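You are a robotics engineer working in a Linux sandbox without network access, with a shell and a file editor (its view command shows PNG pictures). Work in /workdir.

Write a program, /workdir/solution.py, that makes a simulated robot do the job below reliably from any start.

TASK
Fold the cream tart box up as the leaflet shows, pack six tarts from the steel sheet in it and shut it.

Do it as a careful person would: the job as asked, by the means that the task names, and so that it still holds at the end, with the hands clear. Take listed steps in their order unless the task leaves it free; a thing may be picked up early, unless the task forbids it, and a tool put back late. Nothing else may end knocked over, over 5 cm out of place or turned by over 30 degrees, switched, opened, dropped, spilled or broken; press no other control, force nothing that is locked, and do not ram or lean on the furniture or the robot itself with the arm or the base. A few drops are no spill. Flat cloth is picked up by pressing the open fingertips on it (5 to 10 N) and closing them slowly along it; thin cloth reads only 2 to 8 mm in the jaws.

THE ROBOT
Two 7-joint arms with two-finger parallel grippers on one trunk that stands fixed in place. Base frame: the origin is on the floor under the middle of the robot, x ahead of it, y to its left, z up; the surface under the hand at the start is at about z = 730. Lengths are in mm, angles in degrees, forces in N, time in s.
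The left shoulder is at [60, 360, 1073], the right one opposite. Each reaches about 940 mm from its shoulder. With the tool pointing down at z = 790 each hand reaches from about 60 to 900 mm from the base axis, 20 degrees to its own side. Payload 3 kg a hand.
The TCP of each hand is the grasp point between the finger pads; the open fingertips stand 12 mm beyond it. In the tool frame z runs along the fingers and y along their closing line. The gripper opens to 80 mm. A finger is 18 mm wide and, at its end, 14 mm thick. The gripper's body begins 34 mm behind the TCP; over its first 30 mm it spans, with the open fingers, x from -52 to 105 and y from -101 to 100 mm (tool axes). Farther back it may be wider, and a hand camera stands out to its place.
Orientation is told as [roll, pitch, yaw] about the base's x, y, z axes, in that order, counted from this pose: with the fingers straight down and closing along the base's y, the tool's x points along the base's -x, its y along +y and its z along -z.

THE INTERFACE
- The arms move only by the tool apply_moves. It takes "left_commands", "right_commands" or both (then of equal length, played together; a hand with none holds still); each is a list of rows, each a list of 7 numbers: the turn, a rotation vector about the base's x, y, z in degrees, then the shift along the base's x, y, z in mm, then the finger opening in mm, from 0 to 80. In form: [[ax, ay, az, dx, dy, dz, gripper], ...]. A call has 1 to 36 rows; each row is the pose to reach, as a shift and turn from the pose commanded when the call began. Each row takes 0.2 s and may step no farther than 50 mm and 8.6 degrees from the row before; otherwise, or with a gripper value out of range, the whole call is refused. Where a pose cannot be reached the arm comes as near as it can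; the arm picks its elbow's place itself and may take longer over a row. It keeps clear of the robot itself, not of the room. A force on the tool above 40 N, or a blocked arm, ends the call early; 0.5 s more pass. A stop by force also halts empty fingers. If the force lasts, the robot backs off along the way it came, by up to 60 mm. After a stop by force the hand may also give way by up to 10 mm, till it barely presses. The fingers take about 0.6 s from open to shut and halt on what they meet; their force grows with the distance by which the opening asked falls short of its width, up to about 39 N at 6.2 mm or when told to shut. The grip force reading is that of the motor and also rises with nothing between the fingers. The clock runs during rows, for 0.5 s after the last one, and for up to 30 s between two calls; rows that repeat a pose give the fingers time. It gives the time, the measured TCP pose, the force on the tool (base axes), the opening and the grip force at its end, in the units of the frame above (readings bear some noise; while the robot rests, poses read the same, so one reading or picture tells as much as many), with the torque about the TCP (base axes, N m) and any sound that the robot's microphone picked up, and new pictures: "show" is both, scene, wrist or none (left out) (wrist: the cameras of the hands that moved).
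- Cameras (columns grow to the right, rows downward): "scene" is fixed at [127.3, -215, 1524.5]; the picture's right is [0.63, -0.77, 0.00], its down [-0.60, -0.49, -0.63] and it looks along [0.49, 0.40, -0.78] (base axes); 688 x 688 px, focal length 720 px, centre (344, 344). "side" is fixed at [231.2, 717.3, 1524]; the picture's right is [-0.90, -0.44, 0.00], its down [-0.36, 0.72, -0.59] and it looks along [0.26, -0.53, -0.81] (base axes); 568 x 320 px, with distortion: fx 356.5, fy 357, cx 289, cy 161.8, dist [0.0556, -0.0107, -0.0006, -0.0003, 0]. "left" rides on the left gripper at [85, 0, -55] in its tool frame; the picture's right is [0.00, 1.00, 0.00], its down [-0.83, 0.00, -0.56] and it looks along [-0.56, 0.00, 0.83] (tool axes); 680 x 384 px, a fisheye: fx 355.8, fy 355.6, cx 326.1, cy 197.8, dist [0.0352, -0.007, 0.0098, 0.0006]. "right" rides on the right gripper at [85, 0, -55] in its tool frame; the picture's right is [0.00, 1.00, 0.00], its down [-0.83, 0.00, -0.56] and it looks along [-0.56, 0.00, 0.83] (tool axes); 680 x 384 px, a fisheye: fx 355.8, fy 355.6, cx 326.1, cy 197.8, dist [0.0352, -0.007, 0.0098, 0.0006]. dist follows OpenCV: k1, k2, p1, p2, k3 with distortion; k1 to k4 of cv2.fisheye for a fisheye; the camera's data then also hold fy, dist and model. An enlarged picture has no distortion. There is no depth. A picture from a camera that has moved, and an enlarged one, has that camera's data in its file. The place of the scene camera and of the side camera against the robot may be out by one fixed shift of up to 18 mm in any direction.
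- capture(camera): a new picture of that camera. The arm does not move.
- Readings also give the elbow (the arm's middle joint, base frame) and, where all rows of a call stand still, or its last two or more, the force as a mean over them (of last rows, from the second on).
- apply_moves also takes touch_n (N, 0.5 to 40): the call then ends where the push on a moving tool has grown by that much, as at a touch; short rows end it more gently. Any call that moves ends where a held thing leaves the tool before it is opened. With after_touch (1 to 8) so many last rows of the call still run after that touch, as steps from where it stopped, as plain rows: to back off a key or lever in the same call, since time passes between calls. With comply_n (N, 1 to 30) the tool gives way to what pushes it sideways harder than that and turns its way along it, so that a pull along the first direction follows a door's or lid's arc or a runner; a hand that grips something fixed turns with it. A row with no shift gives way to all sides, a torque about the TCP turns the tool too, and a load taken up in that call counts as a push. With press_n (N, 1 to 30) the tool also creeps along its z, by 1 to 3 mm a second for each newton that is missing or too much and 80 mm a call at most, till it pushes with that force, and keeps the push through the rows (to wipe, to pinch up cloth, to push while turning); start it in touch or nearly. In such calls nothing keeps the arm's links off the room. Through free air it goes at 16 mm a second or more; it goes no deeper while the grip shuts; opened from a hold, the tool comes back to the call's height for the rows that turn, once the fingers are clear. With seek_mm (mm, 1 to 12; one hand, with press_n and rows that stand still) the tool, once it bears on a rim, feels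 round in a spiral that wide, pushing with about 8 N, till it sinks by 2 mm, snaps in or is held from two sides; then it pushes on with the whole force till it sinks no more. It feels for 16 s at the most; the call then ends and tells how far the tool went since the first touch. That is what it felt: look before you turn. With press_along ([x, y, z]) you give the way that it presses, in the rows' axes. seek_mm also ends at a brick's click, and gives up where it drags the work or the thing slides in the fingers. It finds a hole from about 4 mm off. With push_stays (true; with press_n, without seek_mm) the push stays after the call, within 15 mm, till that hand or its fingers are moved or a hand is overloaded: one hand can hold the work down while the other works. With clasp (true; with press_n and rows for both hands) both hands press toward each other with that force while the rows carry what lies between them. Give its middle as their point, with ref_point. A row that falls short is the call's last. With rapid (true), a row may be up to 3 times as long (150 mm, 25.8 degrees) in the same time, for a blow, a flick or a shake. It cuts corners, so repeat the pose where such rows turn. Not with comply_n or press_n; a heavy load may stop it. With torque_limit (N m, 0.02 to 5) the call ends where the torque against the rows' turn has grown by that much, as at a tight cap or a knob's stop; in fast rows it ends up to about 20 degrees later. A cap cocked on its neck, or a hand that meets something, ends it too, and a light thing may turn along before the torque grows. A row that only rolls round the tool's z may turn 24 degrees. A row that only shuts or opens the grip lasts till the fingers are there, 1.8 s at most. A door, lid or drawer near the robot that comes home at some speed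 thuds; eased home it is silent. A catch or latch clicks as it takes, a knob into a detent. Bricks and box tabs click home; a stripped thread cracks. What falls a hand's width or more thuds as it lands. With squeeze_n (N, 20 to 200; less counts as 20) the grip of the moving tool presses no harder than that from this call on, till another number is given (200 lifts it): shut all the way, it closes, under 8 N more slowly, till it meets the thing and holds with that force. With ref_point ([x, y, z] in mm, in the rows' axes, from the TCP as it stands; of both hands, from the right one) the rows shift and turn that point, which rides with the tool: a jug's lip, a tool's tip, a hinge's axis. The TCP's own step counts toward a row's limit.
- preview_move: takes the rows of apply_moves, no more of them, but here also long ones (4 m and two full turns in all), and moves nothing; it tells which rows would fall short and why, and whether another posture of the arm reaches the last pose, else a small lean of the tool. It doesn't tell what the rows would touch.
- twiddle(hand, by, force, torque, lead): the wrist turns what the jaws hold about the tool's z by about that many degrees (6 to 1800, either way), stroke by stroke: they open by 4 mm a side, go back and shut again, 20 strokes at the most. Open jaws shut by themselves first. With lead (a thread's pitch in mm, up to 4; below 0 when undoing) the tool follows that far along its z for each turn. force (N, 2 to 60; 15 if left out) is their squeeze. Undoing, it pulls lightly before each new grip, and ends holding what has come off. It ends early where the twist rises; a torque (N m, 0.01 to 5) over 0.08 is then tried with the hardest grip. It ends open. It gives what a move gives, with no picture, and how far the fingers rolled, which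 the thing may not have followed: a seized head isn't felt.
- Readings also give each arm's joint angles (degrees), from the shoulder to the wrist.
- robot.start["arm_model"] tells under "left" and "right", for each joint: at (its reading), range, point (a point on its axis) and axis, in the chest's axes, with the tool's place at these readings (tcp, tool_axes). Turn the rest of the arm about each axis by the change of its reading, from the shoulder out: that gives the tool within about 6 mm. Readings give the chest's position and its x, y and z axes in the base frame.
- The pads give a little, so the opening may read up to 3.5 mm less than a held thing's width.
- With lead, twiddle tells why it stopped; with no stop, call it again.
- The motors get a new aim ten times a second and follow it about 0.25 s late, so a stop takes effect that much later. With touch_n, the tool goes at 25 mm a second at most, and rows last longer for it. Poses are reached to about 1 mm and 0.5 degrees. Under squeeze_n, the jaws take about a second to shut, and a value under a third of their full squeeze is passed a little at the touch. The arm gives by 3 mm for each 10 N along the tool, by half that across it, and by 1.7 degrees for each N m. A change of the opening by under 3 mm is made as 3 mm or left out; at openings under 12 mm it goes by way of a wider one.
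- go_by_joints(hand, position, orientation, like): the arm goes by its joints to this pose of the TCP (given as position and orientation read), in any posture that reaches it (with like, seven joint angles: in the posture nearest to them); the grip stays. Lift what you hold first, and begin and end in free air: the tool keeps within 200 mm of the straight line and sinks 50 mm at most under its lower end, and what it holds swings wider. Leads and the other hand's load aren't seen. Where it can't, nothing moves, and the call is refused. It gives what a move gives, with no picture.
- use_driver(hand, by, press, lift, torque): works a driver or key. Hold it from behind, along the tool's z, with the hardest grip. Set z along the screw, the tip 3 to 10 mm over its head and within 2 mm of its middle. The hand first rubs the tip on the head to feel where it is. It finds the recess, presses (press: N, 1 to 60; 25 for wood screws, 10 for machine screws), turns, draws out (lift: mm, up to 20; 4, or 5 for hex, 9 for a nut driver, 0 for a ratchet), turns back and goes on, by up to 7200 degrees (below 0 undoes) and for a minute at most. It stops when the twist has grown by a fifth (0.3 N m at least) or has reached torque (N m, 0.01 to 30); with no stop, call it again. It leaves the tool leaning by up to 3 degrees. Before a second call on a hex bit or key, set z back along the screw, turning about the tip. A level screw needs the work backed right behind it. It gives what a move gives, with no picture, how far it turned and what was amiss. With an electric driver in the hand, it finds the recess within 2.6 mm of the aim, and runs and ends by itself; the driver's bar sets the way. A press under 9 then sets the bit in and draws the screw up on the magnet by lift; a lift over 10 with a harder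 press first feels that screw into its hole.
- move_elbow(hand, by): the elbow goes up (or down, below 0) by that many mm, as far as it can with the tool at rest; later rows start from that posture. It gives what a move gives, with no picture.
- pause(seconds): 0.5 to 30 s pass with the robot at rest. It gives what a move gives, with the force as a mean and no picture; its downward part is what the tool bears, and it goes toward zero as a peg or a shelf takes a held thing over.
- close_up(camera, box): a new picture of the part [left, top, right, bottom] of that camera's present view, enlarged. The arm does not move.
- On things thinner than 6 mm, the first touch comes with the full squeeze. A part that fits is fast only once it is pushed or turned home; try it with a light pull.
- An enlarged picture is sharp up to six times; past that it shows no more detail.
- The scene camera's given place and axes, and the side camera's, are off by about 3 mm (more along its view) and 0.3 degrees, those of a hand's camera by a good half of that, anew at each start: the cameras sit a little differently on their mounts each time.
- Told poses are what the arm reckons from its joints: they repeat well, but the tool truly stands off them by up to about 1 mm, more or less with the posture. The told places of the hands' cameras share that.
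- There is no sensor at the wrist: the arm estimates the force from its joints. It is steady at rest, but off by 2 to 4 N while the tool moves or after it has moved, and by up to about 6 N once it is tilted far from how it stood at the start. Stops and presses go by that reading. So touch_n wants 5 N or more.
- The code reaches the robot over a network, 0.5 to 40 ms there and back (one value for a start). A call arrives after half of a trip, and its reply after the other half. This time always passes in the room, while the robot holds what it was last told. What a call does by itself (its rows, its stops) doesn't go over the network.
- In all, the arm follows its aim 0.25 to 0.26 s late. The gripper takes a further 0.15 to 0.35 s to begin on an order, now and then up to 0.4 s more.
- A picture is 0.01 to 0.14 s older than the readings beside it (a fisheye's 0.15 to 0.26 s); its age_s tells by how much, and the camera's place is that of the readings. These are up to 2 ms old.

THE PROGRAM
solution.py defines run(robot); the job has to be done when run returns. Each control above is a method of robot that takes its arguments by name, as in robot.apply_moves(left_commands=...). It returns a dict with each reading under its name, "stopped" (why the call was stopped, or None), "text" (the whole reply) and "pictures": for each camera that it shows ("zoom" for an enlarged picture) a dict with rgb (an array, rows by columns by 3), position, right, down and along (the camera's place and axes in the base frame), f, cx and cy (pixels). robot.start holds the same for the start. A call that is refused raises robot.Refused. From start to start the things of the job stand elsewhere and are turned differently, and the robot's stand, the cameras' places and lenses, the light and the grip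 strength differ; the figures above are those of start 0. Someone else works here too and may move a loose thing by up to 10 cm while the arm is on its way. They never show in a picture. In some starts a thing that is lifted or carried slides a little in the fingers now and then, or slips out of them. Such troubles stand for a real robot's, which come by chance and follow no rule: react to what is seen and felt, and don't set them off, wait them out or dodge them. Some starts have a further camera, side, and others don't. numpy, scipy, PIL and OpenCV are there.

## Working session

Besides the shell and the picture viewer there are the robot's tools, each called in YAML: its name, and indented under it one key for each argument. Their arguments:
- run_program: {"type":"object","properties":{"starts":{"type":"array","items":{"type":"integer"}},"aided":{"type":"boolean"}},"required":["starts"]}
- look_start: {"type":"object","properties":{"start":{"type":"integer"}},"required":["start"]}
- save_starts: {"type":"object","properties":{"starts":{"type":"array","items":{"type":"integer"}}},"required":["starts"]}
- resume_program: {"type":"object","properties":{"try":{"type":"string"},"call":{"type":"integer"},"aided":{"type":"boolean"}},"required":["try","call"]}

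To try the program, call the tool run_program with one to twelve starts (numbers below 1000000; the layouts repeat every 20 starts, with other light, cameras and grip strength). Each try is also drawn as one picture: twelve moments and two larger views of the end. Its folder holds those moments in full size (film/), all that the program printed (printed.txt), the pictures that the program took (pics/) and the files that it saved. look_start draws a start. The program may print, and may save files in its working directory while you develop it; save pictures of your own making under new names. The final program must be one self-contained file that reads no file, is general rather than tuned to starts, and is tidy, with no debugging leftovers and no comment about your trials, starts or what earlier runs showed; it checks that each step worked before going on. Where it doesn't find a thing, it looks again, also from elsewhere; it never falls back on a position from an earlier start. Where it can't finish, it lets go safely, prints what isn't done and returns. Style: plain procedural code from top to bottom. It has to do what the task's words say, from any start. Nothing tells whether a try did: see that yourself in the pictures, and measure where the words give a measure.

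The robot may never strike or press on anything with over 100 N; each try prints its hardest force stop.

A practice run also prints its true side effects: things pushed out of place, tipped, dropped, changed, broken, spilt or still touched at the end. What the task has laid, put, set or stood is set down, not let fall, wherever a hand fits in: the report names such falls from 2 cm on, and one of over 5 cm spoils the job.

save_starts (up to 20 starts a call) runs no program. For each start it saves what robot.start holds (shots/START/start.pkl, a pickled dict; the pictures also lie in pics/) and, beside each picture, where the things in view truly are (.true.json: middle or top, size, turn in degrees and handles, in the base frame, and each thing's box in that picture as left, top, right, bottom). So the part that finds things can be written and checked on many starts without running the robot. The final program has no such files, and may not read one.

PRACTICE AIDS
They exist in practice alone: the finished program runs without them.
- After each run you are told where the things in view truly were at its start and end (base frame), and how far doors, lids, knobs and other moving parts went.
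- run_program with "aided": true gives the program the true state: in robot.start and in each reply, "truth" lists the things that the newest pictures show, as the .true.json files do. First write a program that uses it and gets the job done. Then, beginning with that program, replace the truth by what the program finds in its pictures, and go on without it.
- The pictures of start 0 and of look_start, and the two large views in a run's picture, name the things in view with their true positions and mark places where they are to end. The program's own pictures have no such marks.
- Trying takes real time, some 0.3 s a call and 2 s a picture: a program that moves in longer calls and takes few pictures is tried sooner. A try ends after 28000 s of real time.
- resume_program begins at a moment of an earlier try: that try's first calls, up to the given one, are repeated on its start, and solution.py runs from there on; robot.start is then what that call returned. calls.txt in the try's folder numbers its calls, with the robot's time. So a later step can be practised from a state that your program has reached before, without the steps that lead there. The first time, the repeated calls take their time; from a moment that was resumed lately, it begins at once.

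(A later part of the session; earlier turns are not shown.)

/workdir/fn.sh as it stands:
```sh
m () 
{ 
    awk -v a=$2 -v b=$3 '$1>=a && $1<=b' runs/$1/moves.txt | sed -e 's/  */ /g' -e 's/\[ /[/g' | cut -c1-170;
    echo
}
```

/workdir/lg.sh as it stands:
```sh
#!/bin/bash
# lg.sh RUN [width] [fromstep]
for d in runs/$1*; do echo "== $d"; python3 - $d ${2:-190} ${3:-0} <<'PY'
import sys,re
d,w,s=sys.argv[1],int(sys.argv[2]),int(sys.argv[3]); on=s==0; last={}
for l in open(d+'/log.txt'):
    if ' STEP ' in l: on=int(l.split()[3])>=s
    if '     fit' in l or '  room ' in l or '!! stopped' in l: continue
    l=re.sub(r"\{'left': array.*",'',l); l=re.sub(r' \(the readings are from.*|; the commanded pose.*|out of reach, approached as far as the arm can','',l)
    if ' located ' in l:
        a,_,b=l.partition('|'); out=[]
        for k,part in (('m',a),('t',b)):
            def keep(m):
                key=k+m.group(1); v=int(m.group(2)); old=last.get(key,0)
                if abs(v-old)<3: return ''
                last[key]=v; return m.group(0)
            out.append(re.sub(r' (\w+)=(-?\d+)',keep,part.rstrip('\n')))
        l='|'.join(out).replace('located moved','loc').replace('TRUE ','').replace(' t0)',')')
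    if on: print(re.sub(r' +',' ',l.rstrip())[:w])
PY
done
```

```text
truly, at the start (base frame, mm): cream tart box middle [495.0, 252.0, 731.0], turned 2.0 degrees; tart middle [569.0, -103.0, 744.0], turned -48.0 degrees; cream tart box inside top [495.0, 253.0, 733.0], turned 2.0 degrees; tart middle [506.0, -19.0, 744.0], turned 27.0 degrees; tart middle [579.0, -29.0, 744.0], turned -23.0 degrees; tart middle [651.0, -39.0, 744.0], turned -73.0 degrees; tart middle [496.0, -93.0, 744.0], turned 2.0 degrees; tart middle [641.0, -113.0, 744.0], turned -98.0 degrees; cream tart box back wall middle [491.0, 351.0, 731.0], turned to -0.0 degrees (shut 90.0, open 0.0); cream tart box left side middle [380.0, 247.0, 731.0], turned to 0.0 degrees (shut 90.0, open 0.0); cream tart box left back ear middle [377.0, 346.0, 731.0], turned to 0.0 degrees (shut 90.0, open 0.0); cream tart box right side middle [609.0, 256.0, 731.0], turned to 0.0 degrees (shut 90.0, open 0.0); cream tart box right back ear middle [605.0, 354.0, 731.0], turned to 0.0 degrees (shut 90.0, open 0.0); cream tart box front wall middle [498.0, 152.0, 731.0], turned to -0.0 degrees (shut 90.0, open 0.0); cream tart box lid middle [488.0, 445.0, 731.0], turned to 0.0 degrees (shut 90.0, open 0.0); basket middle [555.0, -325.0, 748.0], turned -90.0 degrees
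truly, at the end (base frame, mm): cream tart box middle [575.0, 159.0, 731.0], turned 20.0 degrees; tart middle [522.0, 169.0, 743.0], turned 25.0 degrees; cream tart box inside top [574.0, 161.0, 733.0], turned 20.0 degrees; tart middle [565.0, 185.0, 743.0], turned -25.0 degrees; tart middle [609.0, 201.0, 743.0], turned -75.0 degrees; tart middle [538.0, 122.0, 743.0], turned -1.0 degrees; tart middle [582.0, 139.0, 743.0], turned -50.0 degrees; tart middle [626.0, 154.0, 743.0], turned -101.0 degrees; cream tart box wall top middle [600.0, 90.0, 777.0], turned to 86.7 degrees (shut 90.0, open 0.0); cream tart box lid middle [573.0, 166.0, 776.0], turned to 92.9 degrees (shut 90.0, open 0.0); cream tart box lid flap middle [597.0, 98.0, 758.0], turned to 86.7 degrees (shut 90.0, open 0.0); cream tart box left front ear middle [541.0, 69.0, 754.0], turned to 89.6 degrees (shut 90.0, open 0.0); cream tart box inner wall middle [599.0, 94.0, 755.0], turned to 92.4 degrees (shut 90.0, open 0.0); cream tart box front wall middle [602.0, 87.0, 754.0], turned to 89.4 degrees (shut 90.0, open 0.0); cream tart box left lid wing middle [492.0, 133.0, 759.0], turned to 91.1 degrees (shut 90.0, open 0.0); cream tart box left side middle [489.0, 128.0, 754.0], turned to 89.8 degrees (shut 90.0, open 0.0)
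truly, parts that move: cream tart box back wall turns from 90 (shut) to 0 (open) degrees: -0 at the start, -0.7 to 90.6 on the way, 87.2 at the end; cream tart box left side turns from 90 (shut) to 0 (open) degrees: 0 at the start, 0 to 146.6 on the way, 89.8 at the end; cream tart box left back ear turns from 90 (shut) to 0 (open) degrees: 0 at the start, -27.9 to 152.6 on the way, 89.5 at the end; cream tart box right side turns from 90 (shut) to 0 (open) degrees: 0 at the start, 0 to 146.6 on the way, 89.4 at the end; cream tart box right back ear turns from 90 (shut) to 0 (open) degrees: 0 at the start, -28 to 150.8 on the way, 89.3 at the end; cream tart box front wall turns from 90 (shut) to 0 (open) degrees: -0 at the start, -0 to 90.6 on the way, 89.4 at the end; cream tart box lid turns from 90 (shut) to 0 (open) degrees: 0 at the start, -0.1 to 92.9 on the way, 92.9 at the end; cream tart box left lid wing turns from 90 (shut) to 0 (open) degrees: 0 at the start, -0.1 to 152.6 on the way, 91.1 at the end
The box is folded, packed and shut.

start 147: the program ran to its end; ended at 991 s after 565 calls; force stops 0; side effects: none; picture: runs/121_start147/film.png
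truly, at the start (base frame, mm): cream tart box middle [440.0, 117.0, 731.0], turned 17.0 degrees; tart middle [381.0, -206.0, 744.0], turned 127.0 degrees; cream tart box inside top [439.0, 118.0, 733.0], turned 17.0 degrees; tart middle [508.0, -104.0, 744.0], turned -158.0 degrees; tart middle [366.0, -134.0, 744.0], turned 102.0 degrees; tart middle [452.0, -192.0, 744.0], turned 177.0 degrees; tart middle [437.0, -119.0, 744.0], turned 152.0 degrees; tart middle [524.0, -177.0, 744.0], turned -133.0 degrees; basket middle [505.0, -425.0, 748.0], turned -90.0 degrees; cream tart box right back ear middle [521.0, 244.0, 731.0], turned to 0.0 degrees (shut 90.0, open 0.0); cream tart box right side middle [549.0, 150.0, 731.0], turned to 0.0 degrees (shut 90.0, open 0.0); cream tart box right lid wing middle [483.0, 335.0, 731.0], turned to 0.0 degrees (shut 90.0, open 0.0); cream tart box right front ear middle [578.0, 52.0, 731.0], turned to -0.0 degrees (shut 90.0, open 0.0); leaflet middle [828.0, 1.0, 863.0], turned -79.0 degrees; steel sheet middle [445.0, -155.0, 734.0], turned -78.0 degrees; cream tart box back wall middle [411.0, 212.0, 731.0], turned to -0.0 degrees (shut 90.0, open 0.0)
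truly, at the end (base frame, mm): cream tart box middle [522.0, 195.0, 731.0], turned 20.0 degrees; tart middle [468.0, 206.0, 743.0], turned -159.0 degrees; cream tart box inside top [522.0, 197.0, 733.0], turned 20.0 degrees; tart middle [511.0, 221.0, 743.0], turned 154.0 degrees; tart middle [555.0, 238.0, 743.0], turned 99.0 degrees; tart middle [486.0, 159.0, 743.0], turned -135.0 degrees; tart middle [529.0, 175.0, 743.0], turned 176.0 degrees; tart middle [573.0, 192.0, 743.0], turned 125.0 degrees; cream tart box wall top middle [548.0, 126.0, 777.0], turned to 86.9 degrees (shut 90.0, open 0.0); cream tart box lid middle [520.0, 202.0, 774.0], turned to 94.6 degrees (shut 90.0, open 0.0); cream tart box left front ear middle [489.0, 104.0, 754.0], turned to 89.6 degrees (shut 90.0, open 0.0); cream tart box inner wall middle [547.0, 130.0, 755.0], turned to 92.2 degrees (shut 90.0, open 0.0); cream tart box front wall middle [549.0, 123.0, 754.0], turned to 89.4 degrees (shut 90.0, open 0.0); cream tart box lid flap middle [545.0, 134.0, 753.0], turned to 85.1 degrees (shut 90.0, open 0.0); cream tart box left lid wing middle [439.0, 169.0, 756.0], turned to 91.0 degrees (shut 90.0, open 0.0); cream tart box left side middle [436.0, 163.0, 754.0], turned to 89.8 degrees (shut 90.0, open 0.0)
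truly, parts that move: cream tart box right back ear turns from 90 (shut) to 0 (open) degrees: 0 at the start, -25.9 to 144 on the way, 89.4 at the end; cream tart box right side turns from 90 (shut) to 0 (open) degrees: 0 at the start, 0 to 145.3 on the way, 89.6 at the end; cream tart box right lid wing turns from 90 (shut) to 0 (open) degrees: 0 at the start, 0 to 153.7 on the way, 91.7 at the end; cream tart box right front ear turns from 90 (shut) to 0 (open) degrees: -0 at the start, -25.9 to 150.7 on the way, 89.6 at the end; cream tart box back wall turns from 90 (shut) to 0 (open) degrees: -0 at the start, -0.2 to 90.6 on the way, 87.7 at the end; cream tart box inner wall turns from 90 (shut) to 0 (open) degrees: 0 at the start, 0 to 104.1 on the way, 92.2 at the end; cream tart box lid flap turns from 90 (shut) to 0 (open) degrees: 0 at the start, 0 to 109.4 on the way, 85.1 at the end; cream tart box wall top turns from 90 (shut) to 0 (open) degrees: -0 at the start, -0 to 97.4 on the way, 86.9 at the end
The box is folded, packed and shut.

start 149: the program ran to its end; ended at 478 s after 259 calls; force stops 8, the hardest at 54 N; side effects: none; picture: runs/121_start149/film.png
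truly, at the start (base frame, mm): cream tart box middle [487.0, 224.0, 731.0], turned 27.0 degrees; tart middle [436.0, -110.0, 744.0], turned -34.0 degrees; cream tart box inside top [486.0, 225.0, 733.0], turned 27.0 degrees; tart middle [363.0, -117.0, 744.0], turned 16.0 degrees; tart middle [508.0, -103.0, 744.0], turned -84.0 degrees; tart middle [356.0, -43.0, 744.0], turned 41.0 degrees; tart middle [429.0, -36.0, 744.0], turned -9.0 degrees; tart middle [501.0, -29.0, 744.0], turned -59.0 degrees; basket middle [505.0, -325.0, 748.0], turned -90.0 degrees; cream tart box front wall middle [532.0, 135.0, 731.0], turned to -0.0 degrees (shut 90.0, open 0.0); cream tart box back wall middle [442.0, 312.0, 731.0], turned to -0.0 degrees (shut 90.0, open 0.0); cream tart box left side middle [385.0, 172.0, 731.0], turned to 0.0 degrees (shut 90.0, open 0.0); cream tart box right side middle [589.0, 275.0, 731.0], turned to 0.0 degrees (shut 90.0, open 0.0); cream tart box wall top middle [544.0, 112.0, 731.0], turned to -0.0 degrees (shut 90.0, open 0.0); cream tart box inner wall middle [555.0, 89.0, 731.0], turned to 0.0 degrees (shut 90.0, open 0.0); cream tart box left front ear middle [432.0, 81.0, 731.0], turned to -0.0 degrees (shut 90.0, open 0.0)
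truly, at the end (base frame, mm): cream tart box middle [447.0, 265.0, 732.0], turned 4.0 degrees; tart middle [436.0, -110.0, 744.0], turned -34.0 degrees; cream tart box inside top [447.0, 266.0, 733.0], turned 4.0 degrees; tart middle [363.0, -117.0, 744.0], turned 16.0 degrees; tart middle [508.0, -103.0, 744.0], turned -84.0 degrees; tart middle [356.0, -43.0, 744.0], turned 41.0 degrees; tart middle [429.0, -36.0, 744.0], turned -9.0 degrees; tart middle [501.0, -29.0, 744.0], turned -59.0 degrees; cream tart box left front ear middle [349.0, 157.0, 751.0], turned to -15.1 degrees (shut 90.0, open 0.0); cream tart box left side middle [349.0, 258.0, 753.0], turned to 73.1 degrees (shut 90.0, open 0.0); cream tart box lid middle [434.0, 457.0, 731.0], turned to 0.0 degrees (shut 90.0, open 0.0); cream tart box front wall middle [454.0, 166.0, 732.0], turned to 0.8 degrees (shut 90.0, open 0.0); cream tart box right front ear middle [552.0, 170.0, 754.0], turned to -11.3 degrees (shut 90.0, open 0.0); cream tart box wall top middle [456.0, 140.0, 732.0], turned to -0.1 degrees (shut 90.0, open 0.0); cream tart box right side middle [540.0, 271.0, 754.0], turned to 86.6 degrees (shut 90.0, open 0.0); cream tart box inner wall middle [458.0, 114.0, 733.0], turned to 0.0 degrees (shut 90.0, open 0.0)
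truly, parts that move: cream tart box front wall turns from 90 (shut) to 0 (open) degrees: -0 at the start, -0 to 1 on the way, 0.8 at the end; cream tart box back wall turns from 90 (shut) to 0 (open) degrees: -0 at the start, -0.6 to 3.7 on the way, -0 at the end; cream tart box left side turns from 90 (shut) to 0 (open) degrees: 0 at the start, -0.1 to 149 on the way, 73.1 at the end; cream tart box right side turns from 90 (shut) to 0 (open) degrees: 0 at the start, 0 to 145 on the way, 86.6 at the end; cream tart box wall top turns from 90 (shut) to 0 (open) degrees: -0 at the start, -0.1 to -0 on the way, -0.1 at the end; cream tart box inner wall turns from 90 (shut) to 0 (open) degrees: 0 at the start, 0 to 0.1 on the way, 0 at the end; cream tart box left front ear turns from 90 (shut) to 0 (open) degrees: -0 at the start, -38.9 to -0 on the way, -15.1 at the end; cream tart box right lid wing turns from 90 (shut) to 0 (open) degrees: 0 at the start, 0 to 0.4 on the way, 0.4 at the end
Trouble: stopped in row 5 (right hand): the force on the tool passed its limit at 40 N (the readings are from after the stop); the commanded pose is now the measured one
Trouble: stopped in row 5 (right hand): the force on the tool passed its limit at 46 N (the readings are from after the stop); the commanded pose is now the measured one
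Trouble: stopped in row 5 (right hand): the force on the tool passed its limit at 54 N (the readings are from after the stop); the commanded pose is now the measured one
Trouble: stopped in row 5 (right hand): the force on the tool passed its limit at 53 N (the readings are from after the stop); the commanded pose is now the measured one
Trouble: stopped in row 5 (right hand): the force on the tool passed its limit at 45 N (the readings are from after the stop); the commanded pose is now the measured one
Trouble: stopped in row 5 (right hand): the force on the tool passed its limit at 44 N (the readings are from after the stop); the commanded pose is now the measured one
Trouble: stopped in row 5 (right hand): the force on the tool passed its limit at 52 N (the readings are from after the stop); the commanded pose is now the measured one
Trouble: stopped in row 5 (right hand): the force on the tool passed its limit at 51 N (the readings are from after the stop); the commanded pose is now the measured one
Not done: the right front ear is not folded in

start 150: the program ran to its end; ended at 955 s after 549 calls; force stops 0; side effects: none; picture: runs/121_start150/film.png
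truly, at the start (base frame, mm): cream tart box middle [468.0, 238.0, 731.0], turned 32.0 degrees; tart middle [479.0, -99.0, 744.0], turned -22.0 degrees; cream tart box inside top [467.0, 239.0, 733.0], turned 32.0 degrees; tart middle [525.0, -6.0, 744.0], turned -47.0 degrees; tart middle [410.0, -122.0, 744.0], turned 28.0 degrees; tart middle [456.0, -29.0, 744.0], turned 3.0 degrees; tart middle [387.0, -52.0, 744.0], turned 53.0 degrees; tart middle [548.0, -76.0, 744.0], turned -72.0 degrees; cream tart box right back ear middle [512.0, 382.0, 731.0], turned to 0.0 degrees (shut 90.0, open 0.0); cream tart box right side middle [564.0, 299.0, 731.0], turned to 0.0 degrees (shut 90.0, open 0.0); steel sheet middle [468.0, -64.0, 734.0], turned 108.0 degrees; basket middle [455.0, -325.0, 748.0], turned -90.0 degrees; cream tart box right lid wing middle [451.0, 459.0, 731.0], turned to 0.0 degrees (shut 90.0, open 0.0); cream tart box back wall middle [415.0, 322.0, 731.0], turned to -0.0 degrees (shut 90.0, open 0.0); cream tart box right front ear middle [619.0, 212.0, 731.0], turned to -0.0 degrees (shut 90.0, open 0.0); cream tart box lid middle [365.0, 401.0, 731.0], turned to 0.0 degrees (shut 90.0, open 0.0)
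truly, at the end (base frame, mm): cream tart box middle [449.0, 245.0, 731.0], turned 15.0 degrees; tart middle [397.0, 259.0, 743.0], turned -46.0 degrees; cream tart box inside top [449.0, 247.0, 733.0], turned 15.0 degrees; tart middle [441.0, 273.0, 743.0], turned 4.0 degrees; tart middle [486.0, 285.0, 743.0], turned 53.0 degrees; tart middle [409.0, 212.0, 743.0], turned -70.0 degrees; tart middle [455.0, 226.0, 743.0], turned -21.0 degrees; tart middle [499.0, 238.0, 743.0], turned 29.0 degrees; cream tart box wall top middle [469.0, 174.0, 777.0], turned to 85.2 degrees (shut 90.0, open 0.0); cream tart box lid middle [447.0, 252.0, 776.0], turned to 92.9 degrees (shut 90.0, open 0.0); cream tart box lid flap middle [466.0, 182.0, 758.0], turned to 86.6 degrees (shut 90.0, open 0.0); cream tart box inner wall middle [468.0, 178.0, 755.0], turned to 93.9 degrees (shut 90.0, open 0.0); cream tart box left front ear middle [408.0, 157.0, 754.0], turned to 89.6 degrees (shut 90.0, open 0.0); cream tart box front wall middle [469.0, 171.0, 754.0], turned to 89.4 degrees (shut 90.0, open 0.0); cream tart box left lid wing middle [365.0, 226.0, 759.0], turned to 91.7 degrees (shut 90.0, open 0.0); cream tart box left side middle [361.0, 221.0, 754.0], turned to 90.0 degrees (shut 90.0, open 0.0)
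truly, parts that move: cream tart box right back ear turns from 90 (shut) to 0 (open) degrees: 0 at the start, -25.2 to 152.5 on the way, 89.3 at the end; cream tart box right side turns from 90 (shut) to 0 (open) degrees: 0 at the start, 0 to 145 on the way, 89.4 at the end; cream tart box right lid wing turns from 90 (shut) to 0 (open) degrees: 0 at the start, 0 to 152.8 on the way, 91.1 at the end; cream tart box back wall turns from 90 (shut) to 0 (open) degrees: -0 at the start, -0.7 to 90.6 on the way, 87.2 at the end; cream tart box right front ear turns from 90 (shut) to 0 (open) degrees: -0 at the start, -25.2 to 151.2 on the way, 89.6 at the end; cream tart box lid turns from 90 (shut) to 0 (open) degrees: 0 at the start, 0 to 92.9 on the way, 92.9 at the end; cream tart box lid flap turns from 90 (shut) to 0 (open) degrees: 0 at the start, 0 to 117.5 on the way, 86.6 at the end; cream tart box left front ear turns from 90 (shut) to 0 (open) degrees: -0 at the start, -38.8 to 143.7 on the way, 89.6 at the end
The box is folded, packed and shut.

start 154: the program ran to its end; ended at 1165 s after 646 calls; force stops 1, the hardest at 40 N; side effects: none; picture: runs/121_start154/film.png
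truly, at the start (base frame, mm): cream tart box middle [545.0, 260.0, 731.0], turned -30.0 degrees; tart middle [717.0, -32.0, 744.0], turned 174.0 degrees; cream tart box inside top [546.0, 262.0, 733.0], turned -30.0 degrees; tart middle [646.0, -12.0, 744.0], turned 124.0 degrees; tart middle [626.0, -83.0, 744.0], turned 149.0 degrees; tart middle [696.0, -103.0, 744.0], turned -161.0 degrees; tart middle [576.0, 8.0, 744.0], turned 74.0 degrees; tart middle [556.0, -63.0, 744.0], turned 99.0 degrees; steel sheet middle [636.0, -47.0, 734.0], turned -106.0 degrees; basket middle [605.0, -325.0, 748.0], turned -90.0 degrees; cream tart box left side middle [446.0, 317.0, 731.0], turned to 0.0 degrees (shut 90.0, open 0.0); cream tart box front wall middle [496.0, 174.0, 731.0], turned to -0.0 degrees (shut 90.0, open 0.0); cream tart box back wall middle [595.0, 346.0, 731.0], turned to -0.0 degrees (shut 90.0, open 0.0); cream tart box wall top middle [483.0, 152.0, 731.0], turned to -0.0 degrees (shut 90.0, open 0.0); cream tart box left front ear middle [396.0, 229.0, 731.0], turned to -0.0 degrees (shut 90.0, open 0.0); cream tart box left back ear middle [496.0, 402.0, 731.0], turned to 0.0 degrees (shut 90.0, open 0.0)
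truly, at the end (base frame, mm): cream tart box middle [477.0, 209.0, 731.0], turned 4.0 degrees; tart middle [428.0, 233.0, 743.0], turned 70.0 degrees; cream tart box inside top [477.0, 211.0, 733.0], turned 4.0 degrees; tart middle [474.0, 237.0, 743.0], turned 119.0 degrees; tart middle [521.0, 240.0, 743.0], turned 171.0 degrees; tart middle [431.0, 184.0, 743.0], turned 96.0 degrees; tart middle [477.0, 188.0, 743.0], turned 145.0 degrees; tart middle [525.0, 190.0, 743.0], turned -163.0 degrees; cream tart box wall top middle [482.0, 136.0, 777.0], turned to 83.2 degrees (shut 90.0, open 0.0); cream tart box lid middle [476.0, 216.0, 776.0], turned to 93.4 degrees (shut 90.0, open 0.0); cream tart box lid flap middle [482.0, 144.0, 757.0], turned to 86.2 degrees (shut 90.0, open 0.0); cream tart box inner wall middle [482.0, 139.0, 755.0], turned to 95.8 degrees (shut 90.0, open 0.0); cream tart box front wall middle [482.0, 132.0, 754.0], turned to 89.4 degrees (shut 90.0, open 0.0); cream tart box left front ear middle [419.0, 131.0, 754.0], turned to 89.6 degrees (shut 90.0, open 0.0); cream tart box right front ear middle [545.0, 140.0, 754.0], turned to 89.6 degrees (shut 90.0, open 0.0); cream tart box left lid wing middle [390.0, 207.0, 759.0], turned to 89.2 degrees (shut 90.0, open 0.0)
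truly, parts that move: cream tart box left side turns from 90 (shut) to 0 (open) degrees: 0 at the start, -0.1 to 144.8 on the way, 90 at the end; cream tart box front wall turns from 90 (shut) to 0 (open) degrees: -0 at the start, -0 to 90.6 on the way, 89.4 at the end; cream tart box back wall turns from 90 (shut) to 0 (open) degrees: -0 at the start, -0.5 to 90.6 on the way, 87.2 at the end; cream tart box wall top turns from 90 (shut) to 0 (open) degrees: -0 at the start, -0 to 97.4 on the way, 83.2 at the end; cream tart box left front ear turns from 90 (shut) to 0 (open) degrees: -0 at the start, -24.6 to 143.6 on the way, 89.6 at the end; cream tart box left back ear turns from 90 (shut) to 0 (open) degrees: 0 at the start, -24.5 to 147.4 on the way, 89.4 at the end; cream tart box left lid wing turns from 90 (shut) to 0 (open) degrees: 0 at the start, -0.1 to 149.7 on the way, 89.2 at the end; cream tart box lid turns from 90 (shut) to 0 (open) degrees: 0 at the start, -0.3 to 93.4 on the way, 93.4 at the end
Trouble: stopped in row 2 (left hand): the force on the tool passed its limit at 40 N (the readings are from after the stop); the commanded pose is now the measured one
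The box is folded, packed and shut.

start 155: the program ran to its end; ended at 1107 s after 619 calls; force stops 0; side effects: none; picture: runs/121_start155/film.png
truly, at the start (base frame, mm): cream tart box middle [402.0, 233.0, 731.0], turned -4.0 degrees; tart middle [309.0, -163.0, 744.0], turned 114.0 degrees; cream tart box inside top [402.0, 235.0, 733.0], turned -4.0 degrees; tart middle [382.0, -164.0, 744.0], turned 164.0 degrees; tart middle [457.0, -92.0, 744.0], turned -171.0 degrees; tart middle [384.0, -90.0, 744.0], turned 139.0 degrees; tart middle [311.0, -89.0, 744.0], turned 89.0 degrees; tart middle [455.0, -166.0, 744.0], turned -146.0 degrees; leaflet middle [726.0, 234.0, 863.0], turned -95.0 degrees; cream tart box right side middle [516.0, 225.0, 731.0], turned to 0.0 degrees (shut 90.0, open 0.0); cream tart box right back ear middle [522.0, 323.0, 731.0], turned to 0.0 degrees (shut 90.0, open 0.0); basket middle [455.0, -375.0, 748.0], turned -90.0 degrees; cream tart box right front ear middle [508.0, 123.0, 731.0], turned to -0.0 degrees (shut 90.0, open 0.0); cream tart box right lid wing middle [519.0, 421.0, 731.0], turned to 0.0 degrees (shut 90.0, open 0.0); cream tart box back wall middle [409.0, 332.0, 731.0], turned to -0.0 degrees (shut 90.0, open 0.0); cream tart box front wall middle [395.0, 134.0, 731.0], turned to -0.0 degrees (shut 90.0, open 0.0)
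truly, at the end (base frame, mm): cream tart box middle [474.0, 224.0, 731.0], turned 15.0 degrees; tart middle [421.0, 240.0, 743.0], turned 88.0 degrees; cream tart box inside top [474.0, 226.0, 733.0], turned 15.0 degrees; tart middle [467.0, 251.0, 743.0], turned 138.0 degrees; tart middle [513.0, 264.0, 743.0], turned -170.0 degrees; tart middle [434.0, 192.0, 743.0], turned 113.0 degrees; tart middle [479.0, 204.0, 743.0], turned 164.0 degrees; tart middle [525.0, 217.0, 743.0], turned -147.0 degrees; cream tart box wall top middle [493.0, 153.0, 777.0], turned to 84.7 degrees (shut 90.0, open 0.0); cream tart box lid middle [472.0, 231.0, 776.0], turned to 93.3 degrees (shut 90.0, open 0.0); cream tart box lid flap middle [491.0, 161.0, 757.0], turned to 86.2 degrees (shut 90.0, open 0.0); cream tart box inner wall middle [492.0, 157.0, 755.0], turned to 94.4 degrees (shut 90.0, open 0.0); cream tart box left front ear middle [432.0, 137.0, 754.0], turned to 89.6 degrees (shut 90.0, open 0.0); cream tart box front wall middle [494.0, 150.0, 754.0], turned to 89.4 degrees (shut 90.0, open 0.0); cream tart box left lid wing middle [389.0, 206.0, 759.0], turned to 91.7 degrees (shut 90.0, open 0.0); cream tart box left side middle [386.0, 201.0, 754.0], turned to 89.7 degrees (shut 90.0, open 0.0)
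truly, parts that move: cream tart box right side turns from 90 (shut) to 0 (open) degrees: 0 at the start, 0 to 145.9 on the way, 89.5 at the end; cream tart box right back ear turns from 90 (shut) to 0 (open) degrees: 0 at the start, -27.6 to 147.9 on the way, 89.3 at the end; cream tart box right front ear turns from 90 (shut) to 0 (open) degrees: -0 at the start, -27.6 to 150.1 on the way, 89.6 at the end; cream tart box right lid wing turns from 90 (shut) to 0 (open) degrees: 0 at the start, 0 to 155 on the way, 92.5 at the end; cream tart box back wall turns from 90 (shut) to 0 (open) degrees: -0 at the start, -0.5 to 90.6 on the way, 87.2 at the end; cream tart box front wall turns from 90 (shut) to 0 (open) degrees: -0 at the start, -0 to 90.6 on the way, 89.4 at the end; cream tart box lid turns from 90 (shut) to 0 (open) degrees: 0 at the start, -0.1 to 93.3 on the way, 93.3 at the end; cream tart box lid flap turns from 90 (shut) to 0 (open) degrees: 0 at the start, 0 to 117.2 on the way, 86.2 at the end
The box is folded, packed and shut.

start 156: the program ran to its end; ended at 1131 s after 633 calls; force stops 1, the hardest at 40 N; side effects: none; picture: runs/121_start156/film.png
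truly, at the start (base frame, mm): cream tart box middle [480.0, 106.0, 731.0], turned 11.0 degrees; tart middle [554.0, -132.0, 744.0], turned -18.0 degrees; cream tart box inside top [480.0, 107.0, 733.0], turned 11.0 degrees; tart middle [627.0, -136.0, 744.0], turned -68.0 degrees; tart middle [481.0, -128.0, 744.0], turned 32.0 degrees; tart middle [623.0, -210.0, 744.0], turned -93.0 degrees; tart middle [550.0, -206.0, 744.0], turned -43.0 degrees; tart middle [477.0, -202.0, 744.0], turned 7.0 degrees; leaflet middle [834.0, 83.0, 863.0], turned -100.0 degrees; basket middle [555.0, -425.0, 748.0], turned -90.0 degrees; steel sheet middle [552.0, -169.0, 734.0], turned 87.0 degrees; cream tart box right side middle [592.0, 127.0, 731.0], turned to 0.0 degrees (shut 90.0, open 0.0); cream tart box right back ear middle [574.0, 224.0, 731.0], turned to 0.0 degrees (shut 90.0, open 0.0); cream tart box right front ear middle [611.0, 27.0, 731.0], turned to -0.0 degrees (shut 90.0, open 0.0); cream tart box right lid wing middle [546.0, 318.0, 731.0], turned to 0.0 degrees (shut 90.0, open 0.0); cream tart box back wall middle [462.0, 203.0, 731.0], turned to -0.0 degrees (shut 90.0, open 0.0)
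truly, at the end (base frame, mm): cream tart box middle [564.0, 153.0, 731.0], turned 15.0 degrees; tart middle [512.0, 167.0, 743.0], turned 33.0 degrees; cream tart box inside top [563.0, 154.0, 733.0], turned 15.0 degrees; tart middle [556.0, 179.0, 743.0], turned -17.0 degrees; tart middle [601.0, 191.0, 743.0], turned -69.0 degrees; tart middle [523.0, 119.0, 743.0], turned 8.0 degrees; tart middle [568.0, 131.0, 743.0], turned -43.0 degrees; tart middle [614.0, 143.0, 743.0], turned -92.0 degrees; cream tart box wall top middle [583.0, 82.0, 777.0], turned to 86.2 degrees (shut 90.0, open 0.0); cream tart box lid middle [562.0, 159.0, 775.0], turned to 94.0 degrees (shut 90.0, open 0.0); cream tart box lid flap middle [581.0, 90.0, 755.0], turned to 85.6 degrees (shut 90.0, open 0.0); cream tart box inner wall middle [582.0, 85.0, 755.0], turned to 92.9 degrees (shut 90.0, open 0.0); cream tart box left front ear middle [522.0, 65.0, 754.0], turned to 89.6 degrees (shut 90.0, open 0.0); cream tart box front wall middle [584.0, 78.0, 754.0], turned to 89.4 degrees (shut 90.0, open 0.0); cream tart box left lid wing middle [479.0, 134.0, 758.0], turned to 91.4 degrees (shut 90.0, open 0.0); cream tart box left side middle [475.0, 129.0, 754.0], turned to 90.0 degrees (shut 90.0, open 0.0)
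truly, parts that move: cream tart box right side turns from 90 (shut) to 0 (open) degrees: 0 at the start, 0 to 145.6 on the way, 89.5 at the end; cream tart box right back ear turns from 90 (shut) to 0 (open) degrees: 0 at the start, -26.7 to 148.1 on the way, 89.4 at the end; cream tart box right front ear turns from 90 (shut) to 0 (open) degrees: -0 at the start, -26.7 to 145 on the way, 89.6 at the end; cream tart box right lid wing turns from 90 (shut) to 0 (open) degrees: 0 at the start, 0 to 153.1 on the way, 91.3 at the end; cream tart box back wall turns from 90 (shut) to 0 (open) degrees: -0 at the start, -0.4 to 90.6 on the way, 87.3 at the end; cream tart box lid flap turns from 90 (shut) to 0 (open) degrees: 0 at the start, 0 to 117.7 on the way, 85.6 at the end; cream tart box inner wall turns from 90 (shut) to 0 (open) degrees: 0 at the start, 0 to 109.1 on the way, 92.9 at the end; cream tart box lid turns from 90 (shut) to 0 (open) degrees: 0 at the start, 0 to 94 on the way, 94 at the end
Trouble: stopped in row 7 (left hand): the force on the tool passed its limit at 40 N (the readings are from after the stop); the commanded pose is now the measured one
The box is folded, packed and shut.

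start 158: the program ran to its end; ended at 1160 s after 643 calls; force stops 0; side effects: none; picture: runs/121_start158/film.png
truly, at the start (base frame, mm): cream tart box middle [543.0, 276.0, 731.0], turned 11.0 degrees; tart middle [590.0, 5.0, 744.0], turned -94.0 degrees; cream tart box inside top [543.0, 278.0, 733.0], turned 11.0 degrees; tart middle [645.0, -84.0, 744.0], turned -119.0 degrees; tart middle [628.0, -155.0, 744.0], turned -169.0 degrees; tart middle [662.0, -13.0, 744.0], turned -69.0 degrees; tart middle [573.0, -66.0, 744.0], turned -144.0 degrees; tart middle [556.0, -137.0, 744.0], turned 166.0 degrees; basket middle [555.0, -325.0, 748.0], turned -90.0 degrees; steel sheet middle [609.0, -75.0, 734.0], turned -14.0 degrees; cream tart box left side middle [431.0, 254.0, 731.0], turned to 0.0 degrees (shut 90.0, open 0.0); cream tart box left back ear middle [412.0, 351.0, 731.0], turned to 0.0 degrees (shut 90.0, open 0.0); cream tart box back wall middle [523.0, 374.0, 731.0], turned to -0.0 degrees (shut 90.0, open 0.0); cream tart box left front ear middle [451.0, 154.0, 731.0], turned to -0.0 degrees (shut 90.0, open 0.0); cream tart box front wall middle [562.0, 179.0, 731.0], turned to -0.0 degrees (shut 90.0, open 0.0); cream tart box wall top middle [568.0, 154.0, 731.0], turned to -0.0 degrees (shut 90.0, open 0.0)
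truly, at the end (base frame, mm): cream tart box middle [470.0, 224.0, 731.0], turned 11.0 degrees; tart middle [418.0, 243.0, 743.0], turned -98.0 degrees; cream tart box inside top [470.0, 226.0, 733.0], turned 11.0 degrees; tart middle [464.0, 251.0, 743.0], turned -73.0 degrees; tart middle [509.0, 260.0, 743.0], turned -148.0 degrees; tart middle [427.0, 194.0, 743.0], turned -122.0 degrees; tart middle [473.0, 203.0, 743.0], turned 163.0 degrees; tart middle [519.0, 212.0, 743.0], turned -174.0 degrees; cream tart box wall top middle [484.0, 152.0, 777.0], turned to 84.9 degrees (shut 90.0, open 0.0); cream tart box lid middle [469.0, 230.0, 773.0], turned to 93.1 degrees (shut 90.0, open 0.0); cream tart box inner wall middle [484.0, 156.0, 755.0], turned to 94.2 degrees (shut 90.0, open 0.0); cream tart box front wall middle [485.0, 149.0, 754.0], turned to 89.4 degrees (shut 90.0, open 0.0); cream tart box left front ear middle [422.0, 140.0, 754.0], turned to 89.6 degrees (shut 90.0, open 0.0); cream tart box lid flap middle [483.0, 160.0, 752.0], turned to 87.0 degrees (shut 90.0, open 0.0); cream tart box left lid wing middle [384.0, 211.0, 756.0], turned to 91.1 degrees (shut 90.0, open 0.0); cream tart box right front ear middle [546.0, 165.0, 754.0], turned to 89.6 degrees (shut 90.0, open 0.0)
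truly, parts that move: cream tart box left side turns from 90 (shut) to 0 (open) degrees: 0 at the start, -0.1 to 145.8 on the way, 89.8 at the end; cream tart box left back ear turns from 90 (shut) to 0 (open) degrees: 0 at the start, -27.4 to 155.8 on the way, 92 at the end; cream tart box back wall turns from 90 (shut) to 0 (open) degrees: -0 at the start, -0.8 to 90.6 on the way, 89.5 at the end; cream tart box left front ear turns from 90 (shut) to 0 (open) degrees: -0 at the start, -27.5 to 144.8 on the way, 89.6 at the end; cream tart box front wall turns from 90 (shut) to 0 (open) degrees: -0 at the start, -0 to 90.6 on the way, 89.4 at the end; cream tart box wall top turns from 90 (shut) to 0 (open) degrees: -0 at the start, -0 to 97.4 on the way, 84.9 at the end; cream tart box lid turns from 90 (shut) to 0 (open) degrees: 0 at the start, -0.2 to 93.1 on the way, 93.1 at the end; cream tart box left lid wing turns from 90 (shut) to 0 (open) degrees: 0 at the start, -0.1 to 152.8 on the way, 91.1 at the end
The box is folded, packed and shut.

start 159: the program ran to its end; ended at 1069 s after 613 calls; force stops 1, the hardest at 40 N; side effects: none; picture: runs/121_start159/film.png
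truly, at the start (base frame, mm): cream tart box middle [542.0, 249.0, 731.0], turned 26.0 degrees; tart middle [640.0, -107.0, 744.0], turned 172.0 degrees; cream tart box inside top [542.0, 251.0, 733.0], turned 26.0 degrees; tart middle [559.0, -43.0, 744.0], turned 97.0 degrees; tart middle [713.0, -98.0, 744.0], turned -138.0 degrees; tart middle [631.0, -34.0, 744.0], turned 147.0 degrees; tart middle [703.0, -25.0, 744.0], turned -163.0 degrees; tart middle [568.0, -117.0, 744.0], turned 122.0 degrees; basket middle [605.0, -325.0, 748.0], turned -90.0 degrees; cream tart box right front ear middle [689.0, 208.0, 731.0], turned to -0.0 degrees (shut 90.0, open 0.0); cream tart box right side middle [645.0, 299.0, 731.0], turned to 0.0 degrees (shut 90.0, open 0.0); cream tart box front wall middle [586.0, 160.0, 731.0], turned to -0.0 degrees (shut 90.0, open 0.0); cream tart box wall top middle [597.0, 137.0, 731.0], turned to -0.0 degrees (shut 90.0, open 0.0); leaflet middle [882.0, 301.0, 863.0], turned -83.0 degrees; cream tart box inner wall middle [608.0, 114.0, 731.0], turned to 0.0 degrees (shut 90.0, open 0.0); cream tart box right back ear middle [602.0, 388.0, 731.0], turned to 0.0 degrees (shut 90.0, open 0.0)
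truly, at the end (base frame, mm): cream tart box middle [473.0, 204.0, 731.0], turned 3.0 degrees; tart middle [424.0, 230.0, 743.0], turned -159.0 degrees; cream tart box inside top [473.0, 206.0, 733.0], turned 3.0 degrees; tart middle [469.0, 232.0, 743.0], turned 150.0 degrees; tart middle [516.0, 234.0, 743.0], turned 99.0 degrees; tart middle [424.0, 180.0, 743.0], turned -134.0 degrees; tart middle [471.0, 183.0, 743.0], turned 177.0 degrees; cream tart box wall top middle [477.0, 131.0, 777.0], turned to 86.5 degrees (shut 90.0, open 0.0); cream tart box lid middle [472.0, 211.0, 776.0], turned to 93.5 degrees (shut 90.0, open 0.0); cream tart box lid flap middle [476.0, 139.0, 756.0], turned to 86.1 degrees (shut 90.0, open 0.0); cream tart box inner wall middle [476.0, 135.0, 755.0], turned to 92.6 degrees (shut 90.0, open 0.0); cream tart box front wall middle [477.0, 127.0, 754.0], turned to 89.4 degrees (shut 90.0, open 0.0); cream tart box left front ear middle [414.0, 128.0, 754.0], turned to 89.6 degrees (shut 90.0, open 0.0); cream tart box right front ear middle [539.0, 134.0, 754.0], turned to 89.6 degrees (shut 90.0, open 0.0); cream tart box left lid wing middle [386.0, 204.0, 758.0], turned to 92.2 degrees (shut 90.0, open 0.0); cream tart box right lid wing middle [559.0, 213.0, 758.0], turned to 92.8 degrees (shut 90.0, open 0.0)
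truly, parts that move: cream tart box right front ear turns from 90 (shut) to 0 (open) degrees: -0 at the start, -25.6 to 148.3 on the way, 89.6 at the end; cream tart box right side turns from 90 (shut) to 0 (open) degrees: 0 at the start, 0 to 145.2 on the way, 89.8 at the end; cream tart box front wall turns from 90 (shut) to 0 (open) degrees: -0 at the start, -0 to 90.6 on the way, 89.4 at the end; cream tart box wall top turns from 90 (shut) to 0 (open) degrees: -0 at the start, -0 to 97.5 on the way, 86.5 at the end; cream tart box inner wall turns from 90 (shut) to 0 (open) degrees: 0 at the start, 0 to 109.1 on the way, 92.6 at the end; cream tart box right back ear turns from 90 (shut) to 0 (open) degrees: 0 at the start, -25.6 to 149.5 on the way, 89.4 at the end; cream tart box lid turns from 90 (shut) to 0 (open) degrees: -0 at the start, -0.1 to 93.5 on the way, 93.5 at the end; cream tart box back wall turns from 90 (shut) to 0 (open) degrees: -0 at the start, -0.4 to 90.6 on the way, 87.3 at the end
Trouble: stopped in row 3 (left hand): the force on the tool passed its limit at 40 N (the readings are from after the stop); the commanded pose is now the measured one
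The box is folded, packed and shut.
```

```bash
cd /workdir; ./sm.sh 121; ./lg.sh 121_start149 200 | head -50 | cut -c1-200
```

```text
121_start140 [1@11 x2 mv*2] [7@229 x2 252:loss] [12@400 x8 411:loss*7, 423:the box seems to have moved] [13@594 DONE t=1093]
121_start141 [7@177 x2 199:loss] [8@223 x2 mv, 254:(left hand):  43 N] [10@316 x2 mv] [12@405 x7 416:loss*4] [13@587 DONE t=1088]
121_start142 [1@12 x2 mv*2] [7@245 x2 ] [12@433 x7 448:loss*6] [13@632 DONE t=1136]
121_start146 [2@50 x2 mv] [7@218 x2 ] [12@379 x7 446:loss*3] [13@548 DONE t=1027]
121_start147 [1@10 x2 ] [7@190 x2 ] [12@352 x7 367:loss*5] [13@541 DONE t=990]
121_start149 [5@130 x8 139:(right hand):  40 N, 155:(right hand):  46 N, 171:(right hand):  54 N, 187:(right hand):  53 N, 203:(right hand):  45 N, 219:(right hand):  44 N, 235:(right hand):  52 N, 251:(right hand):  51 N, 259:Not done: the right front ear is not folded in]
121_start150 [7@168 x2 ] [12@330 x7 mv, 353:loss*3] [13@524 DONE t=955]
121_start154 [1@11 x2 mv] [7@225 x4 252:(left hand):  40 N] [12@432 x7 472:loss*4] [13@621 DONE t=1165]
121_start155 [1@12 x2 mv] [7@220 x2 242:loss] [12@406 x7 421:loss*3] [13@594 DONE t=1107]
121_start156 [1@10 x2 mv] [2@76 x2 mv] [7@239 x2 ] [10@354 x2 364:(left hand):  40 N] [12@420 x7 mv, 450:loss*3] [13@610 DONE t=1131]
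121_start158 [1@11 x2 mv*2] [7@223 x2 ] [9@309 x2 ] [12@423 x7 437:loss*4] [13@618 DONE t=1160]
121_start159 [3@73 x2 mv] [7@189 x4 215:(left hand):  40 N, 248:loss] [12@396 x7 410:loss*4] [13@588 DONE t=1069]
== runs/121_start149
 0 0 STEP 0 survey
 12 16 survey (487.6 223.3 26.9) TRUE (487 224 27 t0) edge 290.0 wall 780.0 leaflet [672. 288. -6.] [432.2 -71.9] [145.2 75.1]
 12 16 STEP 1 do_flap left side
 12 16 slide to [459. 227. 36.]
 25 39 loc 6.8 (462.2 227.1 34.9) | (462 227 35)
 37 55 pushed 7 [14. 4. -2.]
 50 103 loc 1.5 (461.7 228.1 35.3) ls=86 lbe=-12 lfe=-12 | (461 228 35) ls=86 lbe=-12 lfe=-11
 50 103 STEP 2 do_flap right side
 64 123 pushed 9 [-17. -8. 5.]
 78 176 loc 3.0 (464.1 229.0 35.6) rs=87 rbe=-19 rfe=-20 | (464 229 35) rs=89 rfe=-20 rbe=-20
 78 176 STEP 3 do_ear right back ear
 78 176 carry to [441. 260. 4.]
 91 198 loc 1.4 (440.4 259.6 4.2) | (441 260 4)
 110 238 loc 3.1 (442.6 259.6 4.7) rbe=86 | (443 260 5) rbe=89
 110 238 STEP 4 do_ear left back ear
 130 278 loc 0.9 (443.1 260.0 4.6) lbe=86 | (443 260 5) lbe=87
 130 278 STEP 5 do_ear right front ear
 139 291 PRINT Trouble: stopped in row 5 (right hand): the force on the tool passed its limit at 40 N
 146 303 loc 3.2 (445.5 261.5 4.9) rs=74 rfe=-15 | (446 262 5) rs=74 rfe=-15
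 155 316 PRINT Trouble: stopped in row 5 (right hand): the force on the tool passed its limit at 46 N
 162 328 loc 1.1 (446.3 261.9 4.9) | (446 262 5)
 171 340 PRINT Trouble: stopped in row 5 (right hand): the force on the tool passed its limit at 54 N
 178 352 loc 0.8 (446.5 262.2 4.8) | (446 262 5)
 187 364 PRINT Trouble: stopped in row 5 (right hand): the force on the tool passed its limit at 53 N
 194 376 loc 0.3 (446.5 262.2 4.7) | (447 262 5)
 203 389 PRINT Trouble: stopped in row 5 (right hand): the force on the tool passed its limit at 45 N
 210 400 loc 0.8 (446.7 262.8 4.6) | (447 263 4)
 219 413 PRINT Trouble: stopped in row 5 (right hand): the force on the tool passed its limit at 44 N
 226 425 loc 1.1 (447.1 263.4 4.4) | (447 264 4)
 235 438 PRINT Trouble: stopped in row 5 (right hand): the force on the tool passed its limit at 52 N
 242 450 loc 1.0 (446.8 264.1 4.2) | (447 264 4)
 251 464 PRINT Trouble: stopped in row 5 (right hand): the force on the tool passed its limit at 51 N
 258 476 loc 0.6 (447.0 264.5 4.1) | (447 265 4)
 259 478 PRINT Not done: the right front ear is not folded in
```

```bash
cd /workdir; . fn.sh; ./lg.sh 121_start154 210 7 | head -16; m 121_start154 244 250;  ./lg.sh 121_start159 210 7 | head -16;  m 121_start159 208 213; m 121_start141 251 255; m 121_start156 362 365
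```

```text
== runs/121_start154
 225 482 STEP 7 do_front
 239 500 pushed 11 [ 1. -14. 6.]
 252 532 PRINT Trouble: stopped in row 2 (left hand): the force on the tool passed its limit at 40 N
 259 543 loc 1.0 (455.1 258.4 1.7) fw=52 wt=55 iw=51 | (456 259 2) rs=87 fw=51 wt=52 iw=62
 270 559 loc 1.8 (453.4 258.4 1.7) | (455 259 2)
 298 605 loc 0.5 (453.8 258.4 1.7) ls=89 rs=89 fw=89 wt=84 iw=95 | (455 258 2) fw=90 wt=79 rfe=90 lfe=90 iw=100
 303 609 !! ['heard: click, click']
 308 617 loc 0.2 (454.0 258.4 1.8) | (455 258 2) wt=83 iw=96
 308 617 STEP 8 do_flap left wing
 308 617 carry to [666. 233. 79.]
 320 642 loc 0.6 (665.5 232.7 79.0) | (667 233 79) ls=90
 332 659 pushed 7 [17. 0. 0.]
 345 698 loc 0.9 (666.0 232.0 79.1) lw=89 | (667 232 79) lw=91
 345 698 STEP 9 do_flap right wing
 358 714 pushed 9 [-13. -3. 7.]
244 517.9 roll_front L [25.8 99.4 6.1] F [1.8 4.3 14.1] g80.0/0.0 tl 3 ey 378 | R* [-68.2 -69.9 12.7] F [0.5 2.3 4.1] g38.8/1.0 tl -5 ey -111 | 
245 519.3 lock_front L [25.8 98.9 6.1] F [1.4 3.4 14. ] g80.0/0.1 tl 3 ey 378 | R* [-68.5 -64.4 11.3] F [2.4 1. 3.2] g25.2/1.0 tl -5 ey -109 | 
246 521.1 lock_front L [25.8 99.1 6. ] F [1.4 3.2 14. ] g80.0/0.0 tl 3 ey 378 | R* [-68.4 -66. 11.9] F [2.6 1.1 3.7] g20.6/13.3 tl -4 ey -110 | 
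247 523.0 lock_front L [25.7 98.7 6. ] F [1.2 2.1 14.5] g80.0/0.1 tl 3 ey 378 | R* [-68.5 -68.1 13.6] F [1.3 3.4 3.1] g17.6/15.8 tl -4 ey -112 | 
248 524.8 lock_front L [25.6 98.4 6.3] F [0.9 1.5 14.5] g80.0/0.0 tl 3 ey 378 | R* [-68.5 -70.9 14.5] F [0.6 4.2 0. ] g12.6/9.8 tl -5 ey -112 | 
249 525.7 lock_front L [25.8 98.8 6.6] F [0.7 0.8 2.7] g80.0/0.1 tl 3 ey 378 | R* [-67.8 -72.8 14.8] F [0.7 1.8 0.4] g9.0/28.3 tl -5 ey -112 | 
250 526.9 leave_front L* [25.8 98.7 6.3] F [0.8 4.4 11.4] g80.0/0.1 tl 3 ey 378 | R [-68.2 -72.6 14.8] F [1.2 1.1 0.2] g9.0/27.8 tl -5 ey -112 | 

== runs/121_start159
 189 392 STEP 7 do_front
 203 410 pushed 11 [ -2. -18. 1.]
 215 439 PRINT Trouble: stopped in row 3 (left hand): the force on the tool passed its limit at 40 N
 222 450 loc 1.2 (462.6 196.0 11.1) fw=52 wt=52 iw=58 | (463 196 11) ls=87 fw=51 wt=54 iw=58 rs=88
 234 469 loc 2.3 (460.8 195.8 11.3) | (461 196 11)
 252 497 !! ['heard: click, click']
 262 514 loc 0.7 (461.2 196.2 11.2) ls=89 rs=89 fw=89 wt=84 iw=95 | (462 197 11) fw=89 wt=80 iw=99 rfe=90
 272 525 loc 0.7 (461.4 196.8 11.2) | (462 197 11) wt=87 iw=92
 272 525 STEP 8 do_flap left wing
 272 525 carry to [658. 200. 86.]
 284 551 loc 2.2 (655.9 199.7 85.9) | (657 200 86) ls=90
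 296 568 pushed 7 [21. 2. 0.]
 309 606 loc 1.0 (657.7 199.1 85.9) lw=92 | (658 200 86) lw=93
 309 606 STEP 9 do_flap right wing
 322 623 pushed 9 [-17. 0. 4.]
208 427.3 roll_front L [26.5 99.4 6. ] F [-0.7 3.8 15.8] g80.1/0.0 tl -0 ey 323 | R* [-68.2 -69. 12. ] F [0.5 2.5 3. ] g38.7/0.8 tl 2 ey -159 | 
209 428.6 lock_front L [26.4 99.1 6.2] F [-0.8 3. 15.9] g80.1/0.2 tl -0 ey 323 | R* [-68.4 -63.8 11.4] F [0.8 1.7 0.8] g25.2/1.4 tl 2 ey -155 | 
210 430.0 lock_front L [26.5 98.8 6.2] F [-0.5 2.2 15.7] g80.1/0.0 tl -0 ey 323 | R* [-67.9 -65.2 11.6] F [-0.4 2.3 2.6] g21.3/19.1 tl 3 ey -158 | 
211 431.8 lock_front L [26.4 98.3 5.8] F [-0.7 1.5 15.2] g80.1/0.0 tl -0 ey 323 | R* [-68.2 -68.5 12.9] F [0.1 2. 2.3] g15.9/10.1 tl 2 ey -159 | 
212 432.9 lock_front L [26.7 98. 6.2] F [-1.4 1.6 2.3] g80.1/0.0 tl -0 ey 323 | R* [-68.4 -73. 13.4] F [-1.4 -1.4 -1.3] g9.1/28.5 tl 2 ey -160 | 
213 434.0 leave_front L* [26.7 97.8 5.9] F [1.4 2.3 12.1] g79.8/0.0 tl -0 ey 322 | R [-68.4 -73.1 13.4] F [-1.7 -1.4 -1.6] g9.1/27.5 tl 2 ey -160 | 

251 495.5 fold_flap L* [138.5 205.3 5. ] F [-0.5 -0. 0.7] g35.1/0.0 tl 11 ey 512 | R [-49.1 202.4 5.7] F [-5.7 1.5 22. ] g80.0/0.0 tl 3 ey -81 | 
252 496.4 ease_pin L [139.1 207.1 5. ] F [-0.3 -0. 0.8] g35.1/0.0 tl 11 ey 512 | R* [-48.5 204.1 5.7] F [-5.4 0.8 18.8] g80.0/0.1 tl 3 ey -81 | 
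253 497.8 fold_flap L* [132.6 205.5 5.4] F [10. 2.1 1. ] g35.1/0.8 tl 11 ey 509 | R [-48.4 204. 5.7] F [-5.6 0.8 18.7] g80.0/0.1 tl 3 ey -81 | 
254 502.3 fold_flap L* [79.9 203.3 34.3] F [-1.7 -1.6 7.8] g34.8/0.0 tl 11 ey 470 | R [-49.3 203.2 5.9] F [1.2 0.1 3.5] g80.0/0.1 tl 3 ey -81 | 
255 503.5 let_go L [80.3 203.4 34.3] F [-1.1 -1.8 7.9] g34.8/0.1 tl 10 ey 470 | R* [-49.4 203.2 5.7] F [-4.2 3.3 15.3] g80.0/0.0 tl 3 ey -81 | 

362 728.5 press_down L [-0.1 314.6 75.5] F [0.1 -1.6 0.6] g60.0/0.1 tl 2 ey 406 | R* [2.2 141.7 6. ] F [-6.9 -2.5 22.6] g79.6/0.0 tl 10 ey -116 | 
363 730.0 skim_height L* [-0.6 315.3 3. ] F [-0.1 0.4 0.7] g60.0/0.1 tl 2 ey 427 | R [2.4 141.6 6. ] F [-6.5 -2.1 23. ] g79.6/0.0 tl 10 ey -116 | 
364 731.8 skim_height L* [-0.2 315.5 0.2] F [0.4 -0.5 4.2] g59.6/0.0 tl 1 ey 428 | R [2.6 141.4 6.4] F [-1.1 1.3 0.9] g79.6/0.2 tl 10 ey -116 | 
365 733.1 let_go L [-0.3 315.4 0.4] F [1.1 -0.8 1.9] g60.0/0.1 tl 1 ey 427 | R* [3.2 142. 6.1] F [-4.5 -0.5 10.8] g79.6/0.1 tl 10 ey -116 | 
```

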